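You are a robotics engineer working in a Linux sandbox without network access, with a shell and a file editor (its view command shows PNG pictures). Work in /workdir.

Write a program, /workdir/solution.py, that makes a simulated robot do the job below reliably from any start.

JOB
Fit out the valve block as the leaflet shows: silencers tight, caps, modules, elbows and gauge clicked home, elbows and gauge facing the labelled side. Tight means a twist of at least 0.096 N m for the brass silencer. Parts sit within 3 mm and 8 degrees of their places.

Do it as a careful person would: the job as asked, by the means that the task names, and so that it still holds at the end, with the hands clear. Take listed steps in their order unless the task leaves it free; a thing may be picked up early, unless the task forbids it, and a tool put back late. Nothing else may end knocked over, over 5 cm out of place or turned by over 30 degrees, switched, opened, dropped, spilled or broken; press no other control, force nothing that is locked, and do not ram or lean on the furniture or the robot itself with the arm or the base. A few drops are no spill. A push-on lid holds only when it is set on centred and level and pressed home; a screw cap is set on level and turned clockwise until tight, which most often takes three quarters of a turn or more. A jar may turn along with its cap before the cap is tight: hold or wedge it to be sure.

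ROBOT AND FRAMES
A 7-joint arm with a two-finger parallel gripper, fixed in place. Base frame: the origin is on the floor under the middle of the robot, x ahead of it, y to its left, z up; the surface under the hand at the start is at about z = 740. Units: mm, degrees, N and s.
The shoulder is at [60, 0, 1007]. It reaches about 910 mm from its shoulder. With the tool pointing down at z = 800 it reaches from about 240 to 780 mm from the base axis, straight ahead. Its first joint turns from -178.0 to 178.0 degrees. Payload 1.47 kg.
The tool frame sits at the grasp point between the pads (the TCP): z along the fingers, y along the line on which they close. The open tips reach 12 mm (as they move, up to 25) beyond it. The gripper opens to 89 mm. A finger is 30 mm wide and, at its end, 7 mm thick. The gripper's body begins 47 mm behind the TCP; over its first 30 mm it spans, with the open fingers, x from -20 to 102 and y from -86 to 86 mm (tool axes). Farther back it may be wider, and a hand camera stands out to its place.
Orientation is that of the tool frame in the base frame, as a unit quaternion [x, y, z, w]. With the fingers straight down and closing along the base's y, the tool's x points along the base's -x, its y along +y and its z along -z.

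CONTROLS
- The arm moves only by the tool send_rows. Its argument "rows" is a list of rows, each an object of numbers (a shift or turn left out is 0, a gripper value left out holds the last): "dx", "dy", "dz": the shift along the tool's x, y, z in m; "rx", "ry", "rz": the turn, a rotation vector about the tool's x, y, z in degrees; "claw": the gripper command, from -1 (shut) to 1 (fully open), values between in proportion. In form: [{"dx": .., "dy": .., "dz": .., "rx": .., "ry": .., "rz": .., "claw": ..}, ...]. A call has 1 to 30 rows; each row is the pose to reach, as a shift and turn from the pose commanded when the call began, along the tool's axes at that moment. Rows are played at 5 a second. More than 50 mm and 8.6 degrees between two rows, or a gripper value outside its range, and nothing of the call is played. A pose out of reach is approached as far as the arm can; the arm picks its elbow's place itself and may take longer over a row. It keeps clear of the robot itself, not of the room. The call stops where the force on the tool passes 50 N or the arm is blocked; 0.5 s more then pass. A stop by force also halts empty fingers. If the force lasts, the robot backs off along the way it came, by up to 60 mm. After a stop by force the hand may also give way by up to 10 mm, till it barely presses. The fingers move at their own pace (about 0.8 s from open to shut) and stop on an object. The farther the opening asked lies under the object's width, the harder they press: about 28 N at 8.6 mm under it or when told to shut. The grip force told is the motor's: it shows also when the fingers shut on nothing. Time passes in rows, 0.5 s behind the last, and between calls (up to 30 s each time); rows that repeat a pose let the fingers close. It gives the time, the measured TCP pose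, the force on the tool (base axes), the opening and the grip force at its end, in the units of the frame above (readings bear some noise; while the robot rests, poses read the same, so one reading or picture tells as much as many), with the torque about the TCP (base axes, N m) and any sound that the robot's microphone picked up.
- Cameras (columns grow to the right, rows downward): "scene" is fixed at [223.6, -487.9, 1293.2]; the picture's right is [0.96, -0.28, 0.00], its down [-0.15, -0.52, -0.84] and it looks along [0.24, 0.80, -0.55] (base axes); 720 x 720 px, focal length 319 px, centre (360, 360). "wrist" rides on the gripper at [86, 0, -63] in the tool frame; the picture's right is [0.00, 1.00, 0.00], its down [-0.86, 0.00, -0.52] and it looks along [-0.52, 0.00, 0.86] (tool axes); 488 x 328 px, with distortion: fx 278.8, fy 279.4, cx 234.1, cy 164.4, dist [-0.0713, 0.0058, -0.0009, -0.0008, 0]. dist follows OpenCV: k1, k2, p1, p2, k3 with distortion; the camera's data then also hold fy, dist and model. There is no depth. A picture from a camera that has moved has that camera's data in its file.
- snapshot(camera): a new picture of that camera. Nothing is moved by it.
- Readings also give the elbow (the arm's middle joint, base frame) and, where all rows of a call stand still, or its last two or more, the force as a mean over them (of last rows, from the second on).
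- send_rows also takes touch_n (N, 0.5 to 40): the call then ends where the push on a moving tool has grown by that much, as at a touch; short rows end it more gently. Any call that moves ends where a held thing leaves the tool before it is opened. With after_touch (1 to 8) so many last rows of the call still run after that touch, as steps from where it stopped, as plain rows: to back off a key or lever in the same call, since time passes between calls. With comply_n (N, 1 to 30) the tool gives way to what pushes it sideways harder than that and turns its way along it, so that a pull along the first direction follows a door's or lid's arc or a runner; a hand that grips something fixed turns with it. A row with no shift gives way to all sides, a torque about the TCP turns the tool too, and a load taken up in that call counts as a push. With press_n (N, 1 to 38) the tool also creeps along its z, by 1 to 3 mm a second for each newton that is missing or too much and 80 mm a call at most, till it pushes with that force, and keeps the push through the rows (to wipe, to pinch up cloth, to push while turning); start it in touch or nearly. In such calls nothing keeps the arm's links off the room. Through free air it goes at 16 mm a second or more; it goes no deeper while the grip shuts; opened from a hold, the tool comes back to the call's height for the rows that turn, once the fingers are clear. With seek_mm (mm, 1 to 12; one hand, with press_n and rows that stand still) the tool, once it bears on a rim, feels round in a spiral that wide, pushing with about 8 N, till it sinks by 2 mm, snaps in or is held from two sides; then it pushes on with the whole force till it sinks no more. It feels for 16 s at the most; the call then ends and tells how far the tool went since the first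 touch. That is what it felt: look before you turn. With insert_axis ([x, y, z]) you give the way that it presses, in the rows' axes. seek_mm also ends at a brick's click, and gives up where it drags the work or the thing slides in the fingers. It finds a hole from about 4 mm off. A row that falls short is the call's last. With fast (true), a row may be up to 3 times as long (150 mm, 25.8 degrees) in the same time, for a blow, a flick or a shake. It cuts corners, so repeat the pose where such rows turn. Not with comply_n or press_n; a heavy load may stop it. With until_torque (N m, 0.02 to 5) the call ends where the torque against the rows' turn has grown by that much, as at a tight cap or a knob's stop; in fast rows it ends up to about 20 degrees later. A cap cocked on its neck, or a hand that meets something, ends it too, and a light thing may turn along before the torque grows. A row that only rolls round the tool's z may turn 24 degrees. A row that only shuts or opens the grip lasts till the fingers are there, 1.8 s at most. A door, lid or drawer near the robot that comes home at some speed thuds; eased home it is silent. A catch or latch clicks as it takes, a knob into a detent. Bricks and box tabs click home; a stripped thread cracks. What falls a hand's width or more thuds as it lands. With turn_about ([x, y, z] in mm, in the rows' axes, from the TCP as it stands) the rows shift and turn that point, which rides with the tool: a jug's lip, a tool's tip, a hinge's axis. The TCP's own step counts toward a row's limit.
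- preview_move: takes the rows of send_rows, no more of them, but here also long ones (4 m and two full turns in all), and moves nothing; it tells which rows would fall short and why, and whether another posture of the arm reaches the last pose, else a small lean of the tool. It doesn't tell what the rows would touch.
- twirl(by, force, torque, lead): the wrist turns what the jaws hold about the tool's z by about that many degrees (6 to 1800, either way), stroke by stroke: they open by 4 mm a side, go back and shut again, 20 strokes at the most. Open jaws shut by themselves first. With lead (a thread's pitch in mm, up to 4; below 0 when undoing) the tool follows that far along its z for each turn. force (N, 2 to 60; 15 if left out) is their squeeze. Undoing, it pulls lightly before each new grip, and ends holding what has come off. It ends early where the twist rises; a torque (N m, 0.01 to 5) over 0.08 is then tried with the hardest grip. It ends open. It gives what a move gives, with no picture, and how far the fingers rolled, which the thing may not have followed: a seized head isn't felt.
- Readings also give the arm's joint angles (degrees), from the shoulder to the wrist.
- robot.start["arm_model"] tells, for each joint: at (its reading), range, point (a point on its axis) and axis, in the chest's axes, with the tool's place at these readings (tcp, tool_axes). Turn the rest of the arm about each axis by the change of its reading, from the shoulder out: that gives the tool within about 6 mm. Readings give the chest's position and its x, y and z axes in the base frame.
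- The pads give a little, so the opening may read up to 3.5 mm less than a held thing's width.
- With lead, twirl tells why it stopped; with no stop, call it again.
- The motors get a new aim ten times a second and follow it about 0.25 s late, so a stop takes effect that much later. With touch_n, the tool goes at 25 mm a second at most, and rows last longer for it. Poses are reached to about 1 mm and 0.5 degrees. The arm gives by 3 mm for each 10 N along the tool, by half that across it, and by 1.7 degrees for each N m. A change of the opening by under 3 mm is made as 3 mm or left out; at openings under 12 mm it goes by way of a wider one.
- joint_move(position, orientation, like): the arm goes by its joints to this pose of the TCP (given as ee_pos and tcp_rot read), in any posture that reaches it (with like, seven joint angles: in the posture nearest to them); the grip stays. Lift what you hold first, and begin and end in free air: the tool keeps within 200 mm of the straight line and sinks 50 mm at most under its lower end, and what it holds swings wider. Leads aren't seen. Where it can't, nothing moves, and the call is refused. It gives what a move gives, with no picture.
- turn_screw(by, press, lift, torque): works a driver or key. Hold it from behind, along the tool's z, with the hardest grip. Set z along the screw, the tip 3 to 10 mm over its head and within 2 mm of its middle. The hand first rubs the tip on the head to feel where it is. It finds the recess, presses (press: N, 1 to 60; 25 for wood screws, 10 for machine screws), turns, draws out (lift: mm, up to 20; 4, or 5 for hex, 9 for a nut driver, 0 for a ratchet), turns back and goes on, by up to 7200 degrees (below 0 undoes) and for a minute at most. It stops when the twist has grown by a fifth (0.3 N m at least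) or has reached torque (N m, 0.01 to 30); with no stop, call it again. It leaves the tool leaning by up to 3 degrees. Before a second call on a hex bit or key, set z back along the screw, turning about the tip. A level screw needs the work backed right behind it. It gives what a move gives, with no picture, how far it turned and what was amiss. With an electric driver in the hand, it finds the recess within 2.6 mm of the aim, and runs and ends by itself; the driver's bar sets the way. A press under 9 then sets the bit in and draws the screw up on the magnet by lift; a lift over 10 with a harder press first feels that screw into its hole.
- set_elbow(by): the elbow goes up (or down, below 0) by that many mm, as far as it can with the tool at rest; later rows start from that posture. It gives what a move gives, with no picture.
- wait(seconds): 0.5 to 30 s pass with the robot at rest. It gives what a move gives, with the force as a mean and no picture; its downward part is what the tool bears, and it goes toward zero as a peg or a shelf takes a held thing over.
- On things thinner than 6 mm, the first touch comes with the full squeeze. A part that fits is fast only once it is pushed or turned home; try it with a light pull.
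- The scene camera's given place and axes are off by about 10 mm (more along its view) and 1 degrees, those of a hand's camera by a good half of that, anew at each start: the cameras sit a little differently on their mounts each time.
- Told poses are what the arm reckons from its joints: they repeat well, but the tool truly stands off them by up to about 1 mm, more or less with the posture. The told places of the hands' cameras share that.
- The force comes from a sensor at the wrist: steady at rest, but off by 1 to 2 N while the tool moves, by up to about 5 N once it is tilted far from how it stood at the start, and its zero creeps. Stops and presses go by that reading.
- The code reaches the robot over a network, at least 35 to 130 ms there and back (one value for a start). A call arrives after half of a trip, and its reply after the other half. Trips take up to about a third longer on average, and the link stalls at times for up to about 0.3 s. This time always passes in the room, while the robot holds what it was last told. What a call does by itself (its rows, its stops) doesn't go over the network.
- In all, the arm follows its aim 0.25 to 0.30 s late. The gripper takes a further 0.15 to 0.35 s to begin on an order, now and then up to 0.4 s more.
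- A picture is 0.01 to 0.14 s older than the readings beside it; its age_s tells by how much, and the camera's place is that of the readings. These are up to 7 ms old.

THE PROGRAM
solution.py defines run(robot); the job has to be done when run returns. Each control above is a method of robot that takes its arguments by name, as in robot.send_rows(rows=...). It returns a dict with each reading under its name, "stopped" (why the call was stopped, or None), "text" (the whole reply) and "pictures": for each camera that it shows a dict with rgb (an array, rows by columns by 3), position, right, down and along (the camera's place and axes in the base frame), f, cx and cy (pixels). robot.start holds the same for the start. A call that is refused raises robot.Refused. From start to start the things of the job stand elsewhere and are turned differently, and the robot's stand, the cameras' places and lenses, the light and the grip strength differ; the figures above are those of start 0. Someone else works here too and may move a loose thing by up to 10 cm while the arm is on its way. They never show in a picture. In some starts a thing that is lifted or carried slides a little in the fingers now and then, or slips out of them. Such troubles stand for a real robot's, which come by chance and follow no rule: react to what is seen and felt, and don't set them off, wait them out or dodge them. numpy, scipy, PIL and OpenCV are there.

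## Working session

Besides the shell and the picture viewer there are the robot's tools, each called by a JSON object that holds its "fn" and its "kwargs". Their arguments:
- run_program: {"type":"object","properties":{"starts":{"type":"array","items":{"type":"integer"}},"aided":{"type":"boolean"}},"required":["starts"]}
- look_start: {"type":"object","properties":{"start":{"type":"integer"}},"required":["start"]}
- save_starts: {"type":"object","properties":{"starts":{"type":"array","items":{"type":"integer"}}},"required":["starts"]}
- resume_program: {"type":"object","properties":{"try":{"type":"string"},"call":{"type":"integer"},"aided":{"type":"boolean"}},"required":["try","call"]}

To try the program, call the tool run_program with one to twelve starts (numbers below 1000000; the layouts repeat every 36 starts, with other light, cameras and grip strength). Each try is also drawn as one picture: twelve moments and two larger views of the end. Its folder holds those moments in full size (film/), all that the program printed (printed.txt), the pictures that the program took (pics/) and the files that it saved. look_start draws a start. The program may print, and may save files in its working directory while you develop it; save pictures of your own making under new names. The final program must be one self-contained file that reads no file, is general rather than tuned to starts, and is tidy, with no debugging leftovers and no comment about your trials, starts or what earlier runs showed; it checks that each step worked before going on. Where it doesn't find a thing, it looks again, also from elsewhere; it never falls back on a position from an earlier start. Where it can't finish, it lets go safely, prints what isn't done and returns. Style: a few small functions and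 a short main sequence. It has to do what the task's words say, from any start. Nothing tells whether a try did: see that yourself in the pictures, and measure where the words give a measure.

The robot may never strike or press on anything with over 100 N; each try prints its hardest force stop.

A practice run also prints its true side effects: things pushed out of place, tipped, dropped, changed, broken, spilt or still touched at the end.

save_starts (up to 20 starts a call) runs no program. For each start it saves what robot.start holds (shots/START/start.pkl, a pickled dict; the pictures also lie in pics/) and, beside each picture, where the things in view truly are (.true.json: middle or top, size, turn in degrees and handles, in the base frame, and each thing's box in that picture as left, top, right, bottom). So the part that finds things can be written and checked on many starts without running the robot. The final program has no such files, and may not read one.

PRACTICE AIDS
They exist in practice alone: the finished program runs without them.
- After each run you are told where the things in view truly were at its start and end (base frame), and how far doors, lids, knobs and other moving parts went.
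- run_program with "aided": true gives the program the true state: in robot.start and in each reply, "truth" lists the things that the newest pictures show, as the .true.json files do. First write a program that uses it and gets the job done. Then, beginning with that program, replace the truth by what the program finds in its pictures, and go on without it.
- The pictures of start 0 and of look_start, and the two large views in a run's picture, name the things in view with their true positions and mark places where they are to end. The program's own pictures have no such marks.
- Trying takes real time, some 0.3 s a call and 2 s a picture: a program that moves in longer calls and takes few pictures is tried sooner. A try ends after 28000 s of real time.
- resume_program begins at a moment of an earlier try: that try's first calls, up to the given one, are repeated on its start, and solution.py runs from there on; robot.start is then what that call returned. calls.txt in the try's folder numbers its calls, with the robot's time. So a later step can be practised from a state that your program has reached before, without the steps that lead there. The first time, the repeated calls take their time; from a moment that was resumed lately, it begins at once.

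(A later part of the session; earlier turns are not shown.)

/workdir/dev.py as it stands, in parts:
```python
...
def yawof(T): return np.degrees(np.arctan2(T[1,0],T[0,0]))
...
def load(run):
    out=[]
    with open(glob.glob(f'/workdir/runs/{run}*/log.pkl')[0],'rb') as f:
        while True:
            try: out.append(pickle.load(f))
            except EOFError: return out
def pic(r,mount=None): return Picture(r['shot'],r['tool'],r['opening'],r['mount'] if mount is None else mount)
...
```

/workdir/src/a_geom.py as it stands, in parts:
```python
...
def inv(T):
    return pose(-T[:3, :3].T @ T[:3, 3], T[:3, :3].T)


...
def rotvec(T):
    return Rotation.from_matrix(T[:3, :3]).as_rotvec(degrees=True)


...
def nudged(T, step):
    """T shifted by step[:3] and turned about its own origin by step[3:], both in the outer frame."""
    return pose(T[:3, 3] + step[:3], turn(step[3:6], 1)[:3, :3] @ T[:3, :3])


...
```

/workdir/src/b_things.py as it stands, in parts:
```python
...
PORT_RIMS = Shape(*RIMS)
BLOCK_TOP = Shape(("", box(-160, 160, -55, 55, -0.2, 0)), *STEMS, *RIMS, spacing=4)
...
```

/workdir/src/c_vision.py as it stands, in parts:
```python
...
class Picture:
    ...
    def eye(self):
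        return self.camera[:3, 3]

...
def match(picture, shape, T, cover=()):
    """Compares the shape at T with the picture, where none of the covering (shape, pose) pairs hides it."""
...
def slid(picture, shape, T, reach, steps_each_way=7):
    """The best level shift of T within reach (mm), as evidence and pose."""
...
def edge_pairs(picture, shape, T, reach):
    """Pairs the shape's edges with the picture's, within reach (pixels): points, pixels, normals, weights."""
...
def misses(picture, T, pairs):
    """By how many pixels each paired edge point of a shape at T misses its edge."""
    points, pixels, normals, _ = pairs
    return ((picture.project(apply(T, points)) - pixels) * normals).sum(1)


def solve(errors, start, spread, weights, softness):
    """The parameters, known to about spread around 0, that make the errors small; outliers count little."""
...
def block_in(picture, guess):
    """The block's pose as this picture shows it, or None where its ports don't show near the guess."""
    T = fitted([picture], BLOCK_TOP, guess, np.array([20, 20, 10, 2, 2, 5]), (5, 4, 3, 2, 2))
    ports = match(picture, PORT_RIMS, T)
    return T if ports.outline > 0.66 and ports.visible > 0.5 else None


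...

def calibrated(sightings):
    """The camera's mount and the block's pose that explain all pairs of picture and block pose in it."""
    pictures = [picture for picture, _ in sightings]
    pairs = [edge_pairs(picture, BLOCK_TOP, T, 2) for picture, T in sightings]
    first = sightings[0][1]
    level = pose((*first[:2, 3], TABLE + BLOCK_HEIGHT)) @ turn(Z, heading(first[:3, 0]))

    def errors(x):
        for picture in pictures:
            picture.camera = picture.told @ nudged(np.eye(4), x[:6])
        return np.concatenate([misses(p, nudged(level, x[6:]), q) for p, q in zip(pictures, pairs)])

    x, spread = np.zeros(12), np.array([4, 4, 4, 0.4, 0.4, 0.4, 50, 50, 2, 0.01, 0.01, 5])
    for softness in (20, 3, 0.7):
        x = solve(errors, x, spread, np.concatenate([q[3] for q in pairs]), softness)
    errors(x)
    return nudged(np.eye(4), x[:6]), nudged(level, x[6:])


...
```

{"fn": "run_program", "kwargs": {"starts": [1,2,8,9,12,18]}}

```text
start 1: the program crashed; ended at 0 s after 0 calls; force stops 0; side effects: none; picture: runs/011_start1/film.png
truly, at the start (base frame, mm): valve coil middle [613.0, 296.0, 757.0], turned 30.0 degrees; valve coil middle [318.0, 257.0, 757.0], turned 33.0 degrees; valve coil middle [599.0, -39.0, 757.0], turned 64.0 degrees; valve coil middle [409.0, 239.0, 757.0], turned 105.0 degrees; brass silencer middle [647.0, -340.0, 749.0], turned 32.0 degrees; brass silencer middle [501.0, -237.0, 753.0], turned 21.0 degrees; coil cap middle [456.0, 394.0, 747.0], turned -82.0 degrees; coil cap middle [416.0, 21.0, 747.0], turned -153.0 degrees; coil cap middle [512.0, 186.0, 747.0], turned 148.0 degrees; coil cap middle [399.0, -71.0, 747.0], turned -3.0 degrees; indicator module middle [569.0, 226.0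, 750.0], turned 90.0 degrees; indicator module middle [440.0, 176.0, 750.0], turned -6.0 degrees; indicator module middle [376.0, 67.0, 750.0], turned 102.0 degrees; indicator module middle [304.0, 53.0, 750.0], turned 108.0 degrees; air elbow middle [286.0, -111.0, 747.0], turned 77.0 degrees; air elbow middle [296.0, -179.0, 747.0], turned -105.0 degrees
truly, at the end (base frame, mm): valve coil middle [613.0, 296.0, 757.0], turned 30.0 degrees; valve coil middle [318.0, 257.0, 757.0], turned 33.0 degrees; valve coil middle [599.0, -39.0, 757.0], turned 64.0 degrees; valve coil middle [409.0, 239.0, 757.0], turned 105.0 degrees; brass silencer middle [647.0, -340.0, 749.0], turned 32.0 degrees; brass silencer middle [501.0, -237.0, 753.0], turned 21.0 degrees; coil cap middle [456.0, 394.0, 747.0], turned -82.0 degrees; coil cap middle [416.0, 21.0, 747.0], turned -153.0 degrees; coil cap middle [512.0, 186.0, 747.0], turned 148.0 degrees; coil cap middle [399.0, -71.0, 747.0], turned -3.0 degrees; indicator module middle [569.0, 226.0, 750.0], turned 90.0 degrees; indicator module middle [440.0, 176.0, 750.0], turned -6.0 degrees; indicator module middle [376.0, 67.0, 750.0], turned 102.0 degrees; indicator module middle [304.0, 53.0, 750.0], turned 108.0 degrees; air elbow middle [286.0, -111.0, 747.0], turned 77.0 degrees; air elbow middle [296.0, -179.0, 747.0], turned -105.0 degrees
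Traceback (most recent call last):
  File "solution.py", line 998, in run
    s = find_block(w); print('found', w.arm.reply['t'], w.bench.block[:3,3], len(LOG))
  File "solution.py", line 921, in find_block
    for picture in high_views(worker):
                   ~~~~~~~~~~^^^^^^^^
  File "solution.py", line 914, in high_views
    worker.travel(pose(place) @ turn(Z, bearing) @ turn(Y, 180))
    ~~~~~~~~~~~~~^^^^^^^^^^^^^^^^^^^^^^^^^^^^^^^^^^^^^^^^^^^^^^^
  File "solution.py", line 871, in travel
    raise Setback("the place is out of reach")
<run_path>.Setback: the place is out of reach

start 2: the program crashed; ended at 112 s after 69 calls; force stops 0; side effects: none; picture: runs/011_start2/film.png
truly, at the start (base frame, mm): valve coil middle [462.0, 92.0, 757.0], turned -61.0 degrees; valve coil middle [576.0, -77.0, 757.0], turned 104.0 degrees; valve coil middle [588.0, 322.0, 757.0], turned 101.0 degrees; valve coil middle [380.0, 365.0, 757.0], turned -146.0 degrees; brass silencer middle [257.0, -277.0, 749.0], turned -178.0 degrees; brass silencer middle [291.0, -387.0, 749.0], turned 126.0 degrees; coil cap middle [455.0, 272.0, 747.0], turned 59.0 degrees; coil cap middle [359.0, 119.0, 747.0], turned -9.0 degrees; coil cap middle [314.0, -29.0, 747.0], turned 26.0 degrees; coil cap middle [354.0, 61.0, 747.0], turned 26.0 degrees; indicator module middle [252.0, 156.0, 750.0], turned -55.0 degrees; indicator module middle [426.0, 163.0, 750.0], turned 64.0 degrees; indicator module middle [321.0, -85.0, 750.0], turned 138.0 degrees; indicator module middle [646.0, 127.0, 750.0], turned 66.0 degrees; air elbow middle [641.0, -386.0, 747.0], turned 44.0 degrees; air elbow middle [331.0, -218.0, 747.0], turned 111.0 degrees
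truly, at the end (base frame, mm): valve coil middle [462.0, 92.0, 757.0], turned -61.0 degrees; valve coil middle [576.0, -77.0, 757.0], turned 104.0 degrees; valve coil middle [588.0, 322.0, 757.0], turned 101.0 degrees; valve coil middle [380.0, 365.0, 757.0], turned -146.0 degrees; brass silencer middle [257.0, -277.0, 749.0], turned -178.0 degrees; brass silencer middle [291.0, -387.0, 749.0], turned 126.0 degrees; coil cap middle [455.0, 272.0, 747.0], turned 59.0 degrees; coil cap middle [359.0, 119.0, 747.0], turned -9.0 degrees; coil cap middle [314.0, -29.0, 747.0], turned 26.0 degrees; coil cap middle [354.0, 61.0, 747.0], turned 26.0 degrees; indicator module middle [252.0, 156.0, 750.0], turned -55.0 degrees; indicator module middle [426.0, 163.0, 750.0], turned 64.0 degrees; indicator module middle [321.0, -85.0, 750.0], turned 138.0 degrees; indicator module middle [646.0, 127.0, 750.0], turned 66.0 degrees; air elbow middle [641.0, -386.0, 747.0], turned 44.0 degrees; air elbow middle [331.0, -218.0, 747.0], turned 111.0 degrees
found 7.5 [ 441.54 -152.01  776.07] 1
cal 54.3 8 [ 439.94 -150.49  773.93] -89.44965057392766 [ 0.8  -2.2   4.47] [ 0.86  0.11 -0.23] 9
Traceback (most recent call last):
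  File "solution.py", line 1000, in run
    survey(w); print('survey', w.arm.reply['t'], [sum(p.kind is k for p in w.bench.parts) for k in KINDS])
    ~~~~~~^^^
  File "solution.py", line 962, in survey
    bench.take_in(worker.look(point, heading(bench.block[:3, 1]) + swerve, 10, 290))
    ~~~~~~~~~~~~~^^^^^^^^^^^^^^^^^^^^^^^^^^^^^^^^^^^^^^^^^^^^^^^^^^^^^^^^^^^^^^^^^^^
  File "solution.py", line 757, in take_in
    self._follow(picture, part)
    ~~~~~~~~~~~~^^^^^^^^^^^^^^^
  File "solution.py", line 774, in _follow
    sharpness, before = picture.scale(part.centre), self.compare(picture, part)
                                                    ~~~~~~~~~~~~^^^^^^^^^^^^^^^
  File "solution.py", line 751, in compare
    return match(picture, part.kind.shape, part.pose, self.cover(part))
  File "solution.py", line 380, in match
    values, edge, used = picture.maps[v, u, index[seen]], index[seen] >= len(COLOURS), weights[seen]
                         ~~~~~~~~~~~~^^^^^^^^^^^^^^^^^^^
IndexError: index -367 is out of bounds for axis 0 with size 360

start 8: the program crashed; ended at 0 s after 0 calls; force stops 0; side effects: none; picture: runs/011_start8/film.png
truly, at the start (base frame, mm): valve coil middle [684.0, 283.0, 757.0], turned -148.0 degrees; valve coil middle [438.0, 294.0, 757.0], turned 173.0 degrees; valve coil middle [505.0, 20.0, 757.0], turned -100.0 degrees; valve coil middle [753.0, 167.0, 757.0], turned 29.0 degrees; brass silencer middle [503.0, -305.0, 749.0], turned -46.0 degrees; brass silencer middle [540.0, -96.0, 749.0], turned -59.0 degrees; coil cap middle [562.0, 257.0, 747.0], turned 135.0 degrees; coil cap middle [590.0, 204.0, 747.0], turned -96.0 degrees; coil cap middle [719.0, -63.0, 747.0], turned -81.0 degrees; coil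 cap middle [563.0, 394.0, 747.0], turned -125.0 degrees; indicator module middle [752.0, 91.0, 750.0], turned 9.0 degrees; indicator module middle [478.0, -41.0, 750.0], turned -168.0 degrees; indicator module middle [682.0, 126.0, 750.0], turned 34.0 degrees; indicator module middle [511.0, -156.0, 750.0], turned 175.0 degrees; air elbow middle [561.0, -222.0, 747.0], turned -96.0 degrees; air elbow middle [776.0, -82.0, 747.0], turned 148.0 degrees
truly, at the end (base frame, mm): valve coil middle [684.0, 283.0, 757.0], turned -148.0 degrees; valve coil middle [438.0, 294.0, 757.0], turned 173.0 degrees; valve coil middle [505.0, 20.0, 757.0], turned -100.0 degrees; valve coil middle [753.0, 167.0, 757.0], turned 29.0 degrees; brass silencer middle [503.0, -305.0, 749.0], turned -46.0 degrees; brass silencer middle [540.0, -96.0, 749.0], turned -59.0 degrees; coil cap middle [562.0, 257.0, 747.0], turned 135.0 degrees; coil cap middle [590.0, 204.0, 747.0], turned -96.0 degrees; coil cap middle [719.0, -63.0, 747.0], turned -81.0 degrees; coil cap middle [563.0, 394.0, 747.0], turned -125.0 degrees; indicator module middle [752.0, 91.0, 750.0], turned 9.0 degrees; indicator module middle [478.0, -41.0, 750.0], turned -168.0 degrees; indicator module middle [682.0, 126.0, 750.0], turned 34.0 degrees; indicator module middle [511.0, -156.0, 750.0], turned 175.0 degrees; air elbow middle [561.0, -222.0, 747.0], turned -96.0 degrees; air elbow middle [776.0, -82.0, 747.0], turned 148.0 degrees
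Traceback (most recent call last):
  File "solution.py", line 998, in run
    s = find_block(w); print('found', w.arm.reply['t'], w.bench.block[:3,3], len(LOG))
  File "solution.py", line 932, in find_block
    worker.travel(pose(place) @ turn(Z, bearing) @ turn(Y, 180))
    ~~~~~~~~~~~~~^^^^^^^^^^^^^^^^^^^^^^^^^^^^^^^^^^^^^^^^^^^^^^^
  File "solution.py", line 871, in travel
    raise Setback("the place is out of reach")
<run_path>.Setback: the place is out of reach

start 9: the program crashed; ended at 132 s after 74 calls; force stops 0; side effects: none; picture: runs/011_start9/film.png
truly, at the start (base frame, mm): valve coil middle [184.0, 594.0, 757.0], turned 49.0 degrees; valve coil middle [34.0, 464.0, 757.0], turned 70.0 degrees; valve coil middle [151.0, 489.0, 757.0], turned -33.0 degrees; valve coil middle [530.0, 452.0, 757.0], turned 57.0 degrees; brass silencer middle [509.0, 36.0, 749.0], turned -143.0 degrees; brass silencer middle [530.0, -42.0, 749.0], turned 90.0 degrees; indicator module middle [435.0, 191.0, 750.0], turned 18.0 degrees; indicator module middle [220.0, 390.0, 750.0], turned 3.0 degrees; indicator module middle [359.0, 226.0, 750.0], turned 96.0 degrees; indicator module middle [458.0, 517.0, 750.0], turned -63.0 degrees; air elbow middle [767.0, 133.0, 747.0], turned 21.0 degrees; air elbow middle [588.0, 371.0, 747.0], turned 159.0 degrees; air elbow middle [467.0, 113.0, 747.0], turned 127.0 degrees; air elbow middle [634.0, 319.0, 747.0], turned -1.0 degrees; pressure gauge middle [700.0, -151.0, 750.0], turned -20.0 degrees; leaflet middle [735.0, 463.0, 873.0], turned -51.0 degrees
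truly, at the end (base frame, mm): valve coil middle [184.0, 594.0, 757.0], turned 49.0 degrees; valve coil middle [34.0, 464.0, 757.0], turned 70.0 degrees; valve coil middle [151.0, 489.0, 757.0], turned -33.0 degrees; valve coil middle [530.0, 452.0, 757.0], turned 57.0 degrees; brass silencer middle [509.0, 36.0, 749.0], turned -143.0 degrees; brass silencer middle [530.0, -42.0, 749.0], turned 90.0 degrees; coil cap middle [269.0, 561.0, 747.0], turned -135.0 degrees; indicator module middle [435.0, 191.0, 750.0], turned 18.0 degrees; indicator module middle [220.0, 390.0, 750.0], turned 3.0 degrees; indicator module middle [359.0, 226.0, 750.0], turned 96.0 degrees; indicator module middle [458.0, 517.0, 750.0], turned -63.0 degrees; air elbow middle [767.0, 133.0, 747.0], turned 21.0 degrees; air elbow middle [588.0, 371.0, 747.0], turned 159.0 degrees; air elbow middle [467.0, 113.0, 747.0], turned 127.0 degrees; air elbow middle [634.0, 319.0, 747.0], turned -1.0 degrees; pressure gauge middle [700.0, -151.0, 750.0], turned -20.0 degrees
found 15.2 [499.86 275.31 772.87] 1
cal 67.6 8 [486.91 276.14 774.97] -45.96183511838265 [  1.05  -5.17 -16.04] [-0.32 -0.48  1.02] 9
Traceback (most recent call last):
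  File "solution.py", line 1000, in run
    survey(w); print('survey', w.arm.reply['t'], [sum(p.kind is k for p in w.bench.parts) for k in KINDS])
    ~~~~~~^^^
  File "solution.py", line 962, in survey
    bench.take_in(worker.look(point, heading(bench.block[:3, 1]) + swerve, 10, 290))
    ~~~~~~~~~~~~~^^^^^^^^^^^^^^^^^^^^^^^^^^^^^^^^^^^^^^^^^^^^^^^^^^^^^^^^^^^^^^^^^^^
  File "solution.py", line 757, in take_in
    self._follow(picture, part)
    ~~~~~~~~~~~~^^^^^^^^^^^^^^^
  File "solution.py", line 774, in _follow
    sharpness, before = picture.scale(part.centre), self.compare(picture, part)
                                                    ~~~~~~~~~~~~^^^^^^^^^^^^^^^
  File "solution.py", line 751, in compare
    return match(picture, part.kind.shape, part.pose, self.cover(part))
  File "solution.py", line 380, in match
    values, edge, used = picture.maps[v, u, index[seen]], index[seen] >= len(COLOURS), weights[seen]
                         ~~~~~~~~~~~~^^^^^^^^^^^^^^^^^^^
IndexError: index -481 is out of bounds for axis 0 with size 360

start 12: the program crashed; ended at 0 s after 0 calls; force stops 0; side effects: none; picture: runs/011_start12/film.png
truly, at the start (base frame, mm): valve coil middle [86.0, 600.0, 757.0], turned -48.0 degrees; valve coil middle [141.0, 804.0, 757.0], turned -53.0 degrees; valve coil middle [461.0, 455.0, 757.0], turned -2.0 degrees; valve coil middle [364.0, 594.0, 757.0], turned 169.0 degrees; brass silencer middle [283.0, 334.0, 749.0], turned 109.0 degrees; brass silencer middle [236.0, 291.0, 749.0], turned -123.0 degrees; coil cap middle [246.0, 393.0, 747.0], turned -153.0 degrees; coil cap middle [260.0, 657.0, 747.0], turned 117.0 degrees; coil cap middle [-14.0, 619.0, 747.0], turned -147.0 degrees; coil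 cap middle [18.0, 641.0, 747.0], turned 155.0 degrees; indicator module middle [118.0, 405.0, 750.0], turned 126.0 degrees; indicator module middle [189.0, 384.0, 750.0], turned 153.0 degrees; indicator module middle [208.0, 584.0, 750.0], turned -84.0 degrees; indicator module middle [174.0, 519.0, 750.0], turned 151.0 degrees; air elbow middle [260.0, 212.0, 747.0], turned -174.0 degrees; air elbow middle [635.0, -65.0, 747.0], turned 80.0 degrees
truly, at the end (base frame, mm): valve coil middle [86.0, 600.0, 757.0], turned -48.0 degrees; valve coil middle [141.0, 804.0, 757.0], turned -53.0 degrees; valve coil middle [461.0, 455.0, 757.0], turned -2.0 degrees; valve coil middle [364.0, 594.0, 757.0], turned 169.0 degrees; brass silencer middle [283.0, 334.0, 749.0], turned 109.0 degrees; brass silencer middle [236.0, 291.0, 749.0], turned -123.0 degrees; coil cap middle [246.0, 393.0, 747.0], turned -153.0 degrees; coil cap middle [260.0, 657.0, 747.0], turned 117.0 degrees; coil cap middle [-14.0, 619.0, 747.0], turned -147.0 degrees; coil cap middle [18.0, 641.0, 747.0], turned 155.0 degrees; indicator module middle [118.0, 405.0, 750.0], turned 126.0 degrees; indicator module middle [189.0, 384.0, 750.0], turned 153.0 degrees; indicator module middle [208.0, 584.0, 750.0], turned -84.0 degrees; indicator module middle [174.0, 519.0, 750.0], turned 151.0 degrees; air elbow middle [260.0, 212.0, 747.0], turned -174.0 degrees; air elbow middle [635.0, -65.0, 747.0], turned 80.0 degrees
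Traceback (most recent call last):
  File "solution.py", line 998, in run
    s = find_block(w); print('found', w.arm.reply['t'], w.bench.block[:3,3], len(LOG))
  File "solution.py", line 932, in find_block
    worker.travel(pose(place) @ turn(Z, bearing) @ turn(Y, 180))
    ~~~~~~~~~~~~~^^^^^^^^^^^^^^^^^^^^^^^^^^^^^^^^^^^^^^^^^^^^^^^
  File "solution.py", line 871, in travel
    raise Setback("the place is out of reach")
<run_path>.Setback: the place is out of reach

start 18: the program crashed; ended at 0 s after 0 calls; force stops 0; side effects: none; picture: runs/011_start18/film.png
truly, at the start (base frame, mm): valve coil middle [509.0, 209.0, 757.0], turned -106.0 degrees; valve coil middle [284.0, 214.0, 757.0], turned -78.0 degrees; valve coil middle [556.0, 14.0, 757.0], turned 157.0 degrees; valve coil middle [297.0, -138.0, 757.0], turned -16.0 degrees; brass silencer middle [284.0, -281.0, 749.0], turned 86.0 degrees; brass silencer middle [362.0, -606.0, 749.0], turned -97.0 degrees; coil cap middle [457.0, 144.0, 747.0], turned 17.0 degrees; coil cap middle [446.0, 79.0, 747.0], turned 120.0 degrees; coil cap middle [346.0, -93.0, 747.0], turned -104.0 degrees; coil cap middle [535.0, -156.0, 747.0], turned 179.0 degrees; indicator module middle [410.0, 257.0, 750.0], turned 64.0 degrees; indicator module middle [546.0, 109.0, 750.0], turned -114.0 degrees; indicator module middle [283.0, 298.0, 750.0], turned 102.0 degrees; indicator module middle [258.0, 49.0, 750.0], turned -38.0 degrees; air elbow middle [557.0, -271.0, 747.0], turned -114.0 degrees; air elbow middle [549.0, -385.0, 747.0], turned -172.0 degrees
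truly, at the end (base frame, mm): valve coil middle [509.0, 209.0, 757.0], turned -106.0 degrees; valve coil middle [284.0, 214.0, 757.0], turned -78.0 degrees; valve coil middle [556.0, 14.0, 757.0], turned 157.0 degrees; valve coil middle [297.0, -138.0, 757.0], turned -16.0 degrees; brass silencer middle [284.0, -281.0, 749.0], turned 86.0 degrees; brass silencer middle [362.0, -606.0, 749.0], turned -97.0 degrees; coil cap middle [457.0, 144.0, 747.0], turned 17.0 degrees; coil cap middle [446.0, 79.0, 747.0], turned 120.0 degrees; coil cap middle [346.0, -93.0, 747.0], turned -104.0 degrees; coil cap middle [535.0, -156.0, 747.0], turned 179.0 degrees; indicator module middle [410.0, 257.0, 750.0], turned 64.0 degrees; indicator module middle [546.0, 109.0, 750.0], turned -114.0 degrees; indicator module middle [283.0, 298.0, 750.0], turned 102.0 degrees; indicator module middle [258.0, 49.0, 750.0], turned -38.0 degrees; air elbow middle [557.0, -271.0, 747.0], turned -114.0 degrees; air elbow middle [549.0, -385.0, 747.0], turned -172.0 degrees
Traceback (most recent call last):
  File "solution.py", line 998, in run
    s = find_block(w); print('found', w.arm.reply['t'], w.bench.block[:3,3], len(LOG))
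  File "solution.py", line 921, in find_block
    for picture in high_views(worker):
                   ~~~~~~~~~~^^^^^^^^
  File "solution.py", line 914, in high_views
    worker.travel(pose(place) @ turn(Z, bearing) @ turn(Y, 180))
    ~~~~~~~~~~~~~^^^^^^^^^^^^^^^^^^^^^^^^^^^^^^^^^^^^^^^^^^^^^^^
  File "solution.py", line 871, in travel
    raise Setback("the place is out of reach")
<run_path>.Setback: the place is out of reach
```

```bash
cd /workdir && cat > t5.py <<'E'
exec(open('dev.py').read())
import sys
for run in sys.argv[1:]:
    L=load(run); M=L[-1]['mount']; B=L[-1]['block']; S=[]
    for r in L[:12]:
        if 'calibrate' not in r['where'] and 'find_block' not in r['where']: continue
        p=pic(r,M); T=block_in(p,slid(p,BLOCK_TOP,B,16,14)[1])
        m=match(p,PORT_RIMS,B)
        if T is None: print('none',m); continue
        S.append((p,T)); d=inv(B)@T; e=misses(p,B,edge_pairs(p,BLOCK_TOP,B,2)); e2=misses(p,T,edge_pairs(p,BLOCK_TOP,T,2))
        print(d[:3,3],rotvec(d),'%.2f %.2f  %.2f %.2f'%(m.outline,m.visible,np.median(abs(e)),np.median(abs(e2))),r['tool'][:3,3])
    pictures=[p for p,_ in S]; pairs=[edge_pairs(p,BLOCK_TOP,T,2) for p,T in S]; K=pictures[0].lens.copy()
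    for lens in (0.001,1):
        def errors(x):
            for p in pictures:
                p.camera=p.told@nudged(np.eye(4),x[:6]); p.lens=K+[[x[12],0,x[13]],[0,x[12],x[14]],[0,0,0]]
            return np.concatenate([misses(p,nudged(B,x[6:12]),q) for p,q in zip(pictures,pairs)])
        x=np.zeros(15); sp=np.array([8,8,8,1,1,1,50,50,20,lens,lens,5,5*lens,5*lens,5*lens])
        for so in (20,3,.7,.7): x=solve(errors,x,sp,np.concatenate([q[3] for q in pairs]),so)
        T=nudged(B,x[6:12]); print(x[:6],T[:3,3],round(yawof(T),2),x[9:11],x[12:],np.median(abs(errors(x))).round(3))
E
python t5.py 011_start2 011_start9; head -30 runs/011_start2/trace.txt | cut -c1-200
```

```text
[-0.26 -0.84  0.2 ] [ 0.27 -0.13  0.09] 0.86 1.00  0.25 0.25 [ 381.2 -153.2 1110.8]
[-0.45 -0.66 -0.3 ] [-0.08  0.15  0.06] 0.88 1.00  0.50 0.00 [ 476.1 -151.5  952.1]
[-0.82  0.49 -0.05] [ 0.04 -0.28 -0.17] 0.85 1.00  0.50 0.25 [ 357.7 -152.   901.4]
none Match(evidence=np.float64(524.1158451702929), colour=np.float64(0.0), outline=np.float64(0.8646565648615577), visible=np.float64(0.42667543799994145))
[ 0.38  0.38 -0.23] [-0.2   0.05  0.  ] 0.90 0.86  0.25 0.25 [464.3 -34.4 916.1]
[ 0.09 -0.04 -0.19] [-0.14  0.07  0.04] 0.91 0.56  0.25 0.25 [ 425.4 -175.6  916.1]
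[-1.   -0.98 -0.04] [ 0.09  0.14 -0.  ] 0.77 0.94  0.75 0.25 [ 466.2 -260.9  921. ]
[-0.59 -0.21 -0.24] [ 0.18 -0.08  0.03] 0.91 0.57  0.25 0.25 [ 443.5 -155.4  932.2]
[ 0.26  0.01 -0.37] [-0.03  0.13  0.  ] 0.92 0.75  0.25 0.25 [ 440.5 -139.6  933.2]
[ 0.84 -2.61  3.29  0.66  0.04  0.3 ] [ 439.9  -150.27  774.79] -89.97 [ 0. -0.] [ 0. -0. -0.] 0.264
[ 0.78 -2.53  2.33  0.7   0.01  0.32] [ 439.91 -150.25  774.9 ] -89.98 [ 0.03 -0.21] [ 1.08 -0.24 -0.16] 0.256
[ 0.8  -0.49  0.68] [-0.39  0.34  0.06] 0.84 1.00  0.25 0.25 [ 457.4  233.2 1108.3]
[1.41 0.61 0.16] [ 0.06 -0.33  0.06] 0.74 1.00  0.50 0.00 [508.2 301.4 939.5]
[ 0.94  0.11 -0.11] [0.16 0.55 0.1 ] 0.80 1.00  0.50 0.25 [434.1 224.6 884.2]
none Match(evidence=np.float64(513.3470852225519), colour=np.float64(0.0), outline=np.float64(0.8492661237791383), visible=np.float64(0.42766496351117483))
[ 0.6  -0.23  0.59] [ 0.4  -0.06  0.13] 0.86 0.86  0.50 0.25 [424.  381.  898.2]
[0.51 0.57 0.18] [ 0.09  0.2  -0.15] 0.83 0.56  0.50 0.25 [509.5 236.2 904.6]
[0.73 0.25 0.12] [-0.6  -0.24  0.15] 0.86 0.98  0.25 0.25 [570.6 217.6 903.1]
[0.45 0.12 0.31] [-0.11  0.03 -0.06] 0.90 0.57  0.25 0.25 [484.2 278.6 918.6]
[ 0.21 -0.02 -0.43] [-0.17  0.11 -0.05] 0.91 0.75  0.25 0.25 [484.6 271.2 917.1]
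[ -0.1   -5.67 -15.61  -0.41  -0.07   0.05] [487.1  276.01 774.69] -44.96 [0. 0.] [ 0.  0. -0.] 0.202
[ -0.19  -5.59 -16.02  -0.36  -0.04   0.1 ] [487.13 275.99 774.72] -45.0 [0.08 0.06] [ 0.51  0.08 -0.18] 0.203
7.5 p0 travel joint_move {'dq': [-1, 0, 0, 0, 0, 0, 0]} [381.2, -153.2, 1110.8] F [0.4, -0.1, 0.3] T [0.01, 0.05, 0.01] w 88.9 0.0  
16.8 p1 travel joint_move {'dq': [-4, 0, 4, 0, 0, 0, 0]} [436.0, -158.8, 1043.1] F [0.2, -0.4, -0.1] T [0.06, 0.05, -0.02] w 88.9 0.1  
17.9 p1 travel joint_move {'dq': [0, 0, 0, 0, 0, 0, 0]} [476.6, -151.4, 952.0] F [0.0, -0.1, -0.4] T [0.0, 0.02, -0.02] w 88.9 0.1  
19.0 p1 calibrate wait {'seconds': 0.5} [476.1, -151.5, 952.1] F [-0.1, 0.1, 0.4] T [-0.02, -0.05, 0.01] w 88.9 0.0  
20.7 p2 travel joint_move {'dq': [2, 0, -2, 0, 0, 0, 0]} [429.8, -140.4, 936.5] F [0.1, 0.1, 0.2] T [-0.02, 0.02, 0.0] w 88.9 0.1  
22.1 p2 travel joint_move {'dq': [-1, 0, 1, 0, 1, 0, -1]} [357.7, -151.9, 901.3] F [0.5, 0.2, 0.1] T [-0.04, 0.08, -0.02] w 88.9 0.0  
23.2 p2 calibrate wait {'seconds': 0.5} [357.7, -152.0, 901.4] F [0.2, 0.1, 0.1] T [-0.02, 0.03, -0.01] w 88.9 0.0  
24.8 p3 travel joint_move {'dq': [-3, 0, 3, 0, 1, 0, -1]} [414.2, -123.6, 913.3] F [-0.1, -0.2, 0.3] T [0.02, -0.02, -0.01] w 88.9 0.1  
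25.9 p3 calibrate wait {'seconds': 0.5} [414.0, -123.7, 913.3] F [-0.2, 0.1, 0.3] T [-0.04, -0.02, -0.01] w 88.9 0.2  
27.7 p4 travel joint_move {'dq': [0, 0, -1, 0, 0, 0, 0]} [464.4, -34.4, 915.9] F [-0.6, -0.2, 0.3] T [0.04, -0.09, 0.04] w 88.9 0.2  
28.7 p4 calibrate wait {'seconds': 0.5} [464.3, -34.4, 916.1] F [0.1, -0.4, 0.1] T [0.04, 0.0, -0.02] w 88.9 0.0  
31.6 p5 travel joint_move {'dq': [1, 0, -1, 0, 0, 0, 0]} [450.4, -77.6, 906.0] F [0.2, -0.1, 0.0] T [0.0, 0.02, -0.02] w 88.9 0.1  
34.2 p5 travel joint_move {'dq': [7, 0, -6, 0, 0, 0, 0]} [439.4, -122.4, 905.9] F [0.1, 0.3, 0.2] T [-0.05, 0.01, 0.01] w 88.9 0.1  
36.9 p5 travel joint_move {'dq': [1, 0, -1, 0, 0, 0, 0]} [425.2, -175.5, 915.6] F [-0.2, 0.6, 0.3] T [-0.1, -0.02, 0.01] w 88.9 0.1  
37.9 p5 calibrate wait {'seconds': 0.5} [425.4, -175.6, 916.1] F [0.2, 0.1, 0.5] T [-0.02, 0.02, 0.0] w 88.9 0.1  
39.5 p6 travel joint_move {'dq': [0, 0, 0, 0, 0, 0, 0]} [457.3, -224.1, 923.3] F [0.1, -0.3, 0.3] T [0.01, 0.02, 0.0] w 88.9 0.0  
40.9 p6 travel joint_move {'dq': [0, 0, 0, 0, 0, 0, 0]} [466.1, -260.8, 920.8] F [0.3, -0.3, 0.2] T [0.0, 0.02, 0.01] w 88.9 0.1  
41.9 p6 calibrate wait {'seconds': 0.5} [466.2, -260.9, 921.0] F [0.3, 0.1, 0.0] T [-0.02, 0.03, 0.02] w 88.9 0.1  
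44.9 p7 travel joint_move {'dq': [1, 0, -2, 0, 0, 0, -1]} [466.9, -212.3, 932.5] F [0.1, -0.2, 0.4] T [0.01, -0.01, 0.0] w 88.9 0.0  
47.7 p7 travel joint_move {'dq': [1, 0, -1, 0, 0, 0, 0]} [443.3, -155.4, 932.0] F [0.1, 0.2, 0.1] T [-0.02, 0.01, 0.0] w 88.9 0.1  
48.8 p7 calibrate wait {'seconds': 0.5} [443.5, -155.4, 932.2] F [-0.1, -0.2, 0.4] T [0.04, -0.02, 0.0] w 88.9 0.0  
51.1 p8 travel joint_move {'dq': [0, 0, 0, 0, 0, 0, 0]} [441.9, -147.8, 932.9] F [0.2, -0.1, 0.3] T [0.01, 0.01, 0.01] w 88.9 0.0  
53.2 p8 travel joint_move {'dq': [1, 0, -1, 0, 0, 0, 0]} [440.4, -139.6, 933.2] F [-0.1, -0.1, 0.1] T [0.01, -0.04, -0.01] w 88.9 0.0  
54.3 p8 calibrate wait {'seconds': 0.5} [440.5, -139.6, 933.2] F [0.1, 0.1, 0.3] T [-0.02, 0.01, -0.01] w 88.9 0.1  
56.1 p9 travel joint_move {'dq': [-1, 0, 1, 0, 0, 0, 0]} [416.2, 116.9, 933.1] F [0.3, -0.1, 0.4] T [0.01, 0.03, -0.01] w 88.9 0.0  
58.3 p9 travel joint_move {'dq': [0, 0, 0, 0, 0, 0, 0]} [247.2, 295.7, 941.4] F [-0.1, -0.4, 0.4] T [0.04, -0.04, -0.03] w 88.9 0.1  
59.4 p9 survey wait {'seconds': 0.5} [247.1, 295.7, 941.3] F [-0.3, -0.1, 0.5] T [0.0, -0.07, -0.01] w 88.9 0.0  
63.5 p10 travel joint_move {'dq': [0, 0, 0, 0, 0, 0, 0]} [296.3, 122.3, 951.2] F [0.1, 0.0, 0.4] T [-0.01, -0.01, 0.0] w 88.9 0.1  
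64.9 p10 travel joint_move {'dq': [1, 0, -1, 0, 0, 0, 0]} [245.4, -9.0, 940.5] F [0.0, 0.0, 0.4] T [-0.03, -0.01, 0.01] w 88.9 0.0  
65.9 p10 survey wait {'seconds': 0.5} [245.7, -8.9, 940.7] F [0.0, 0.0, 0.2] T [-0.02, 0.0, 0.01] w 88.9 0.1  
```

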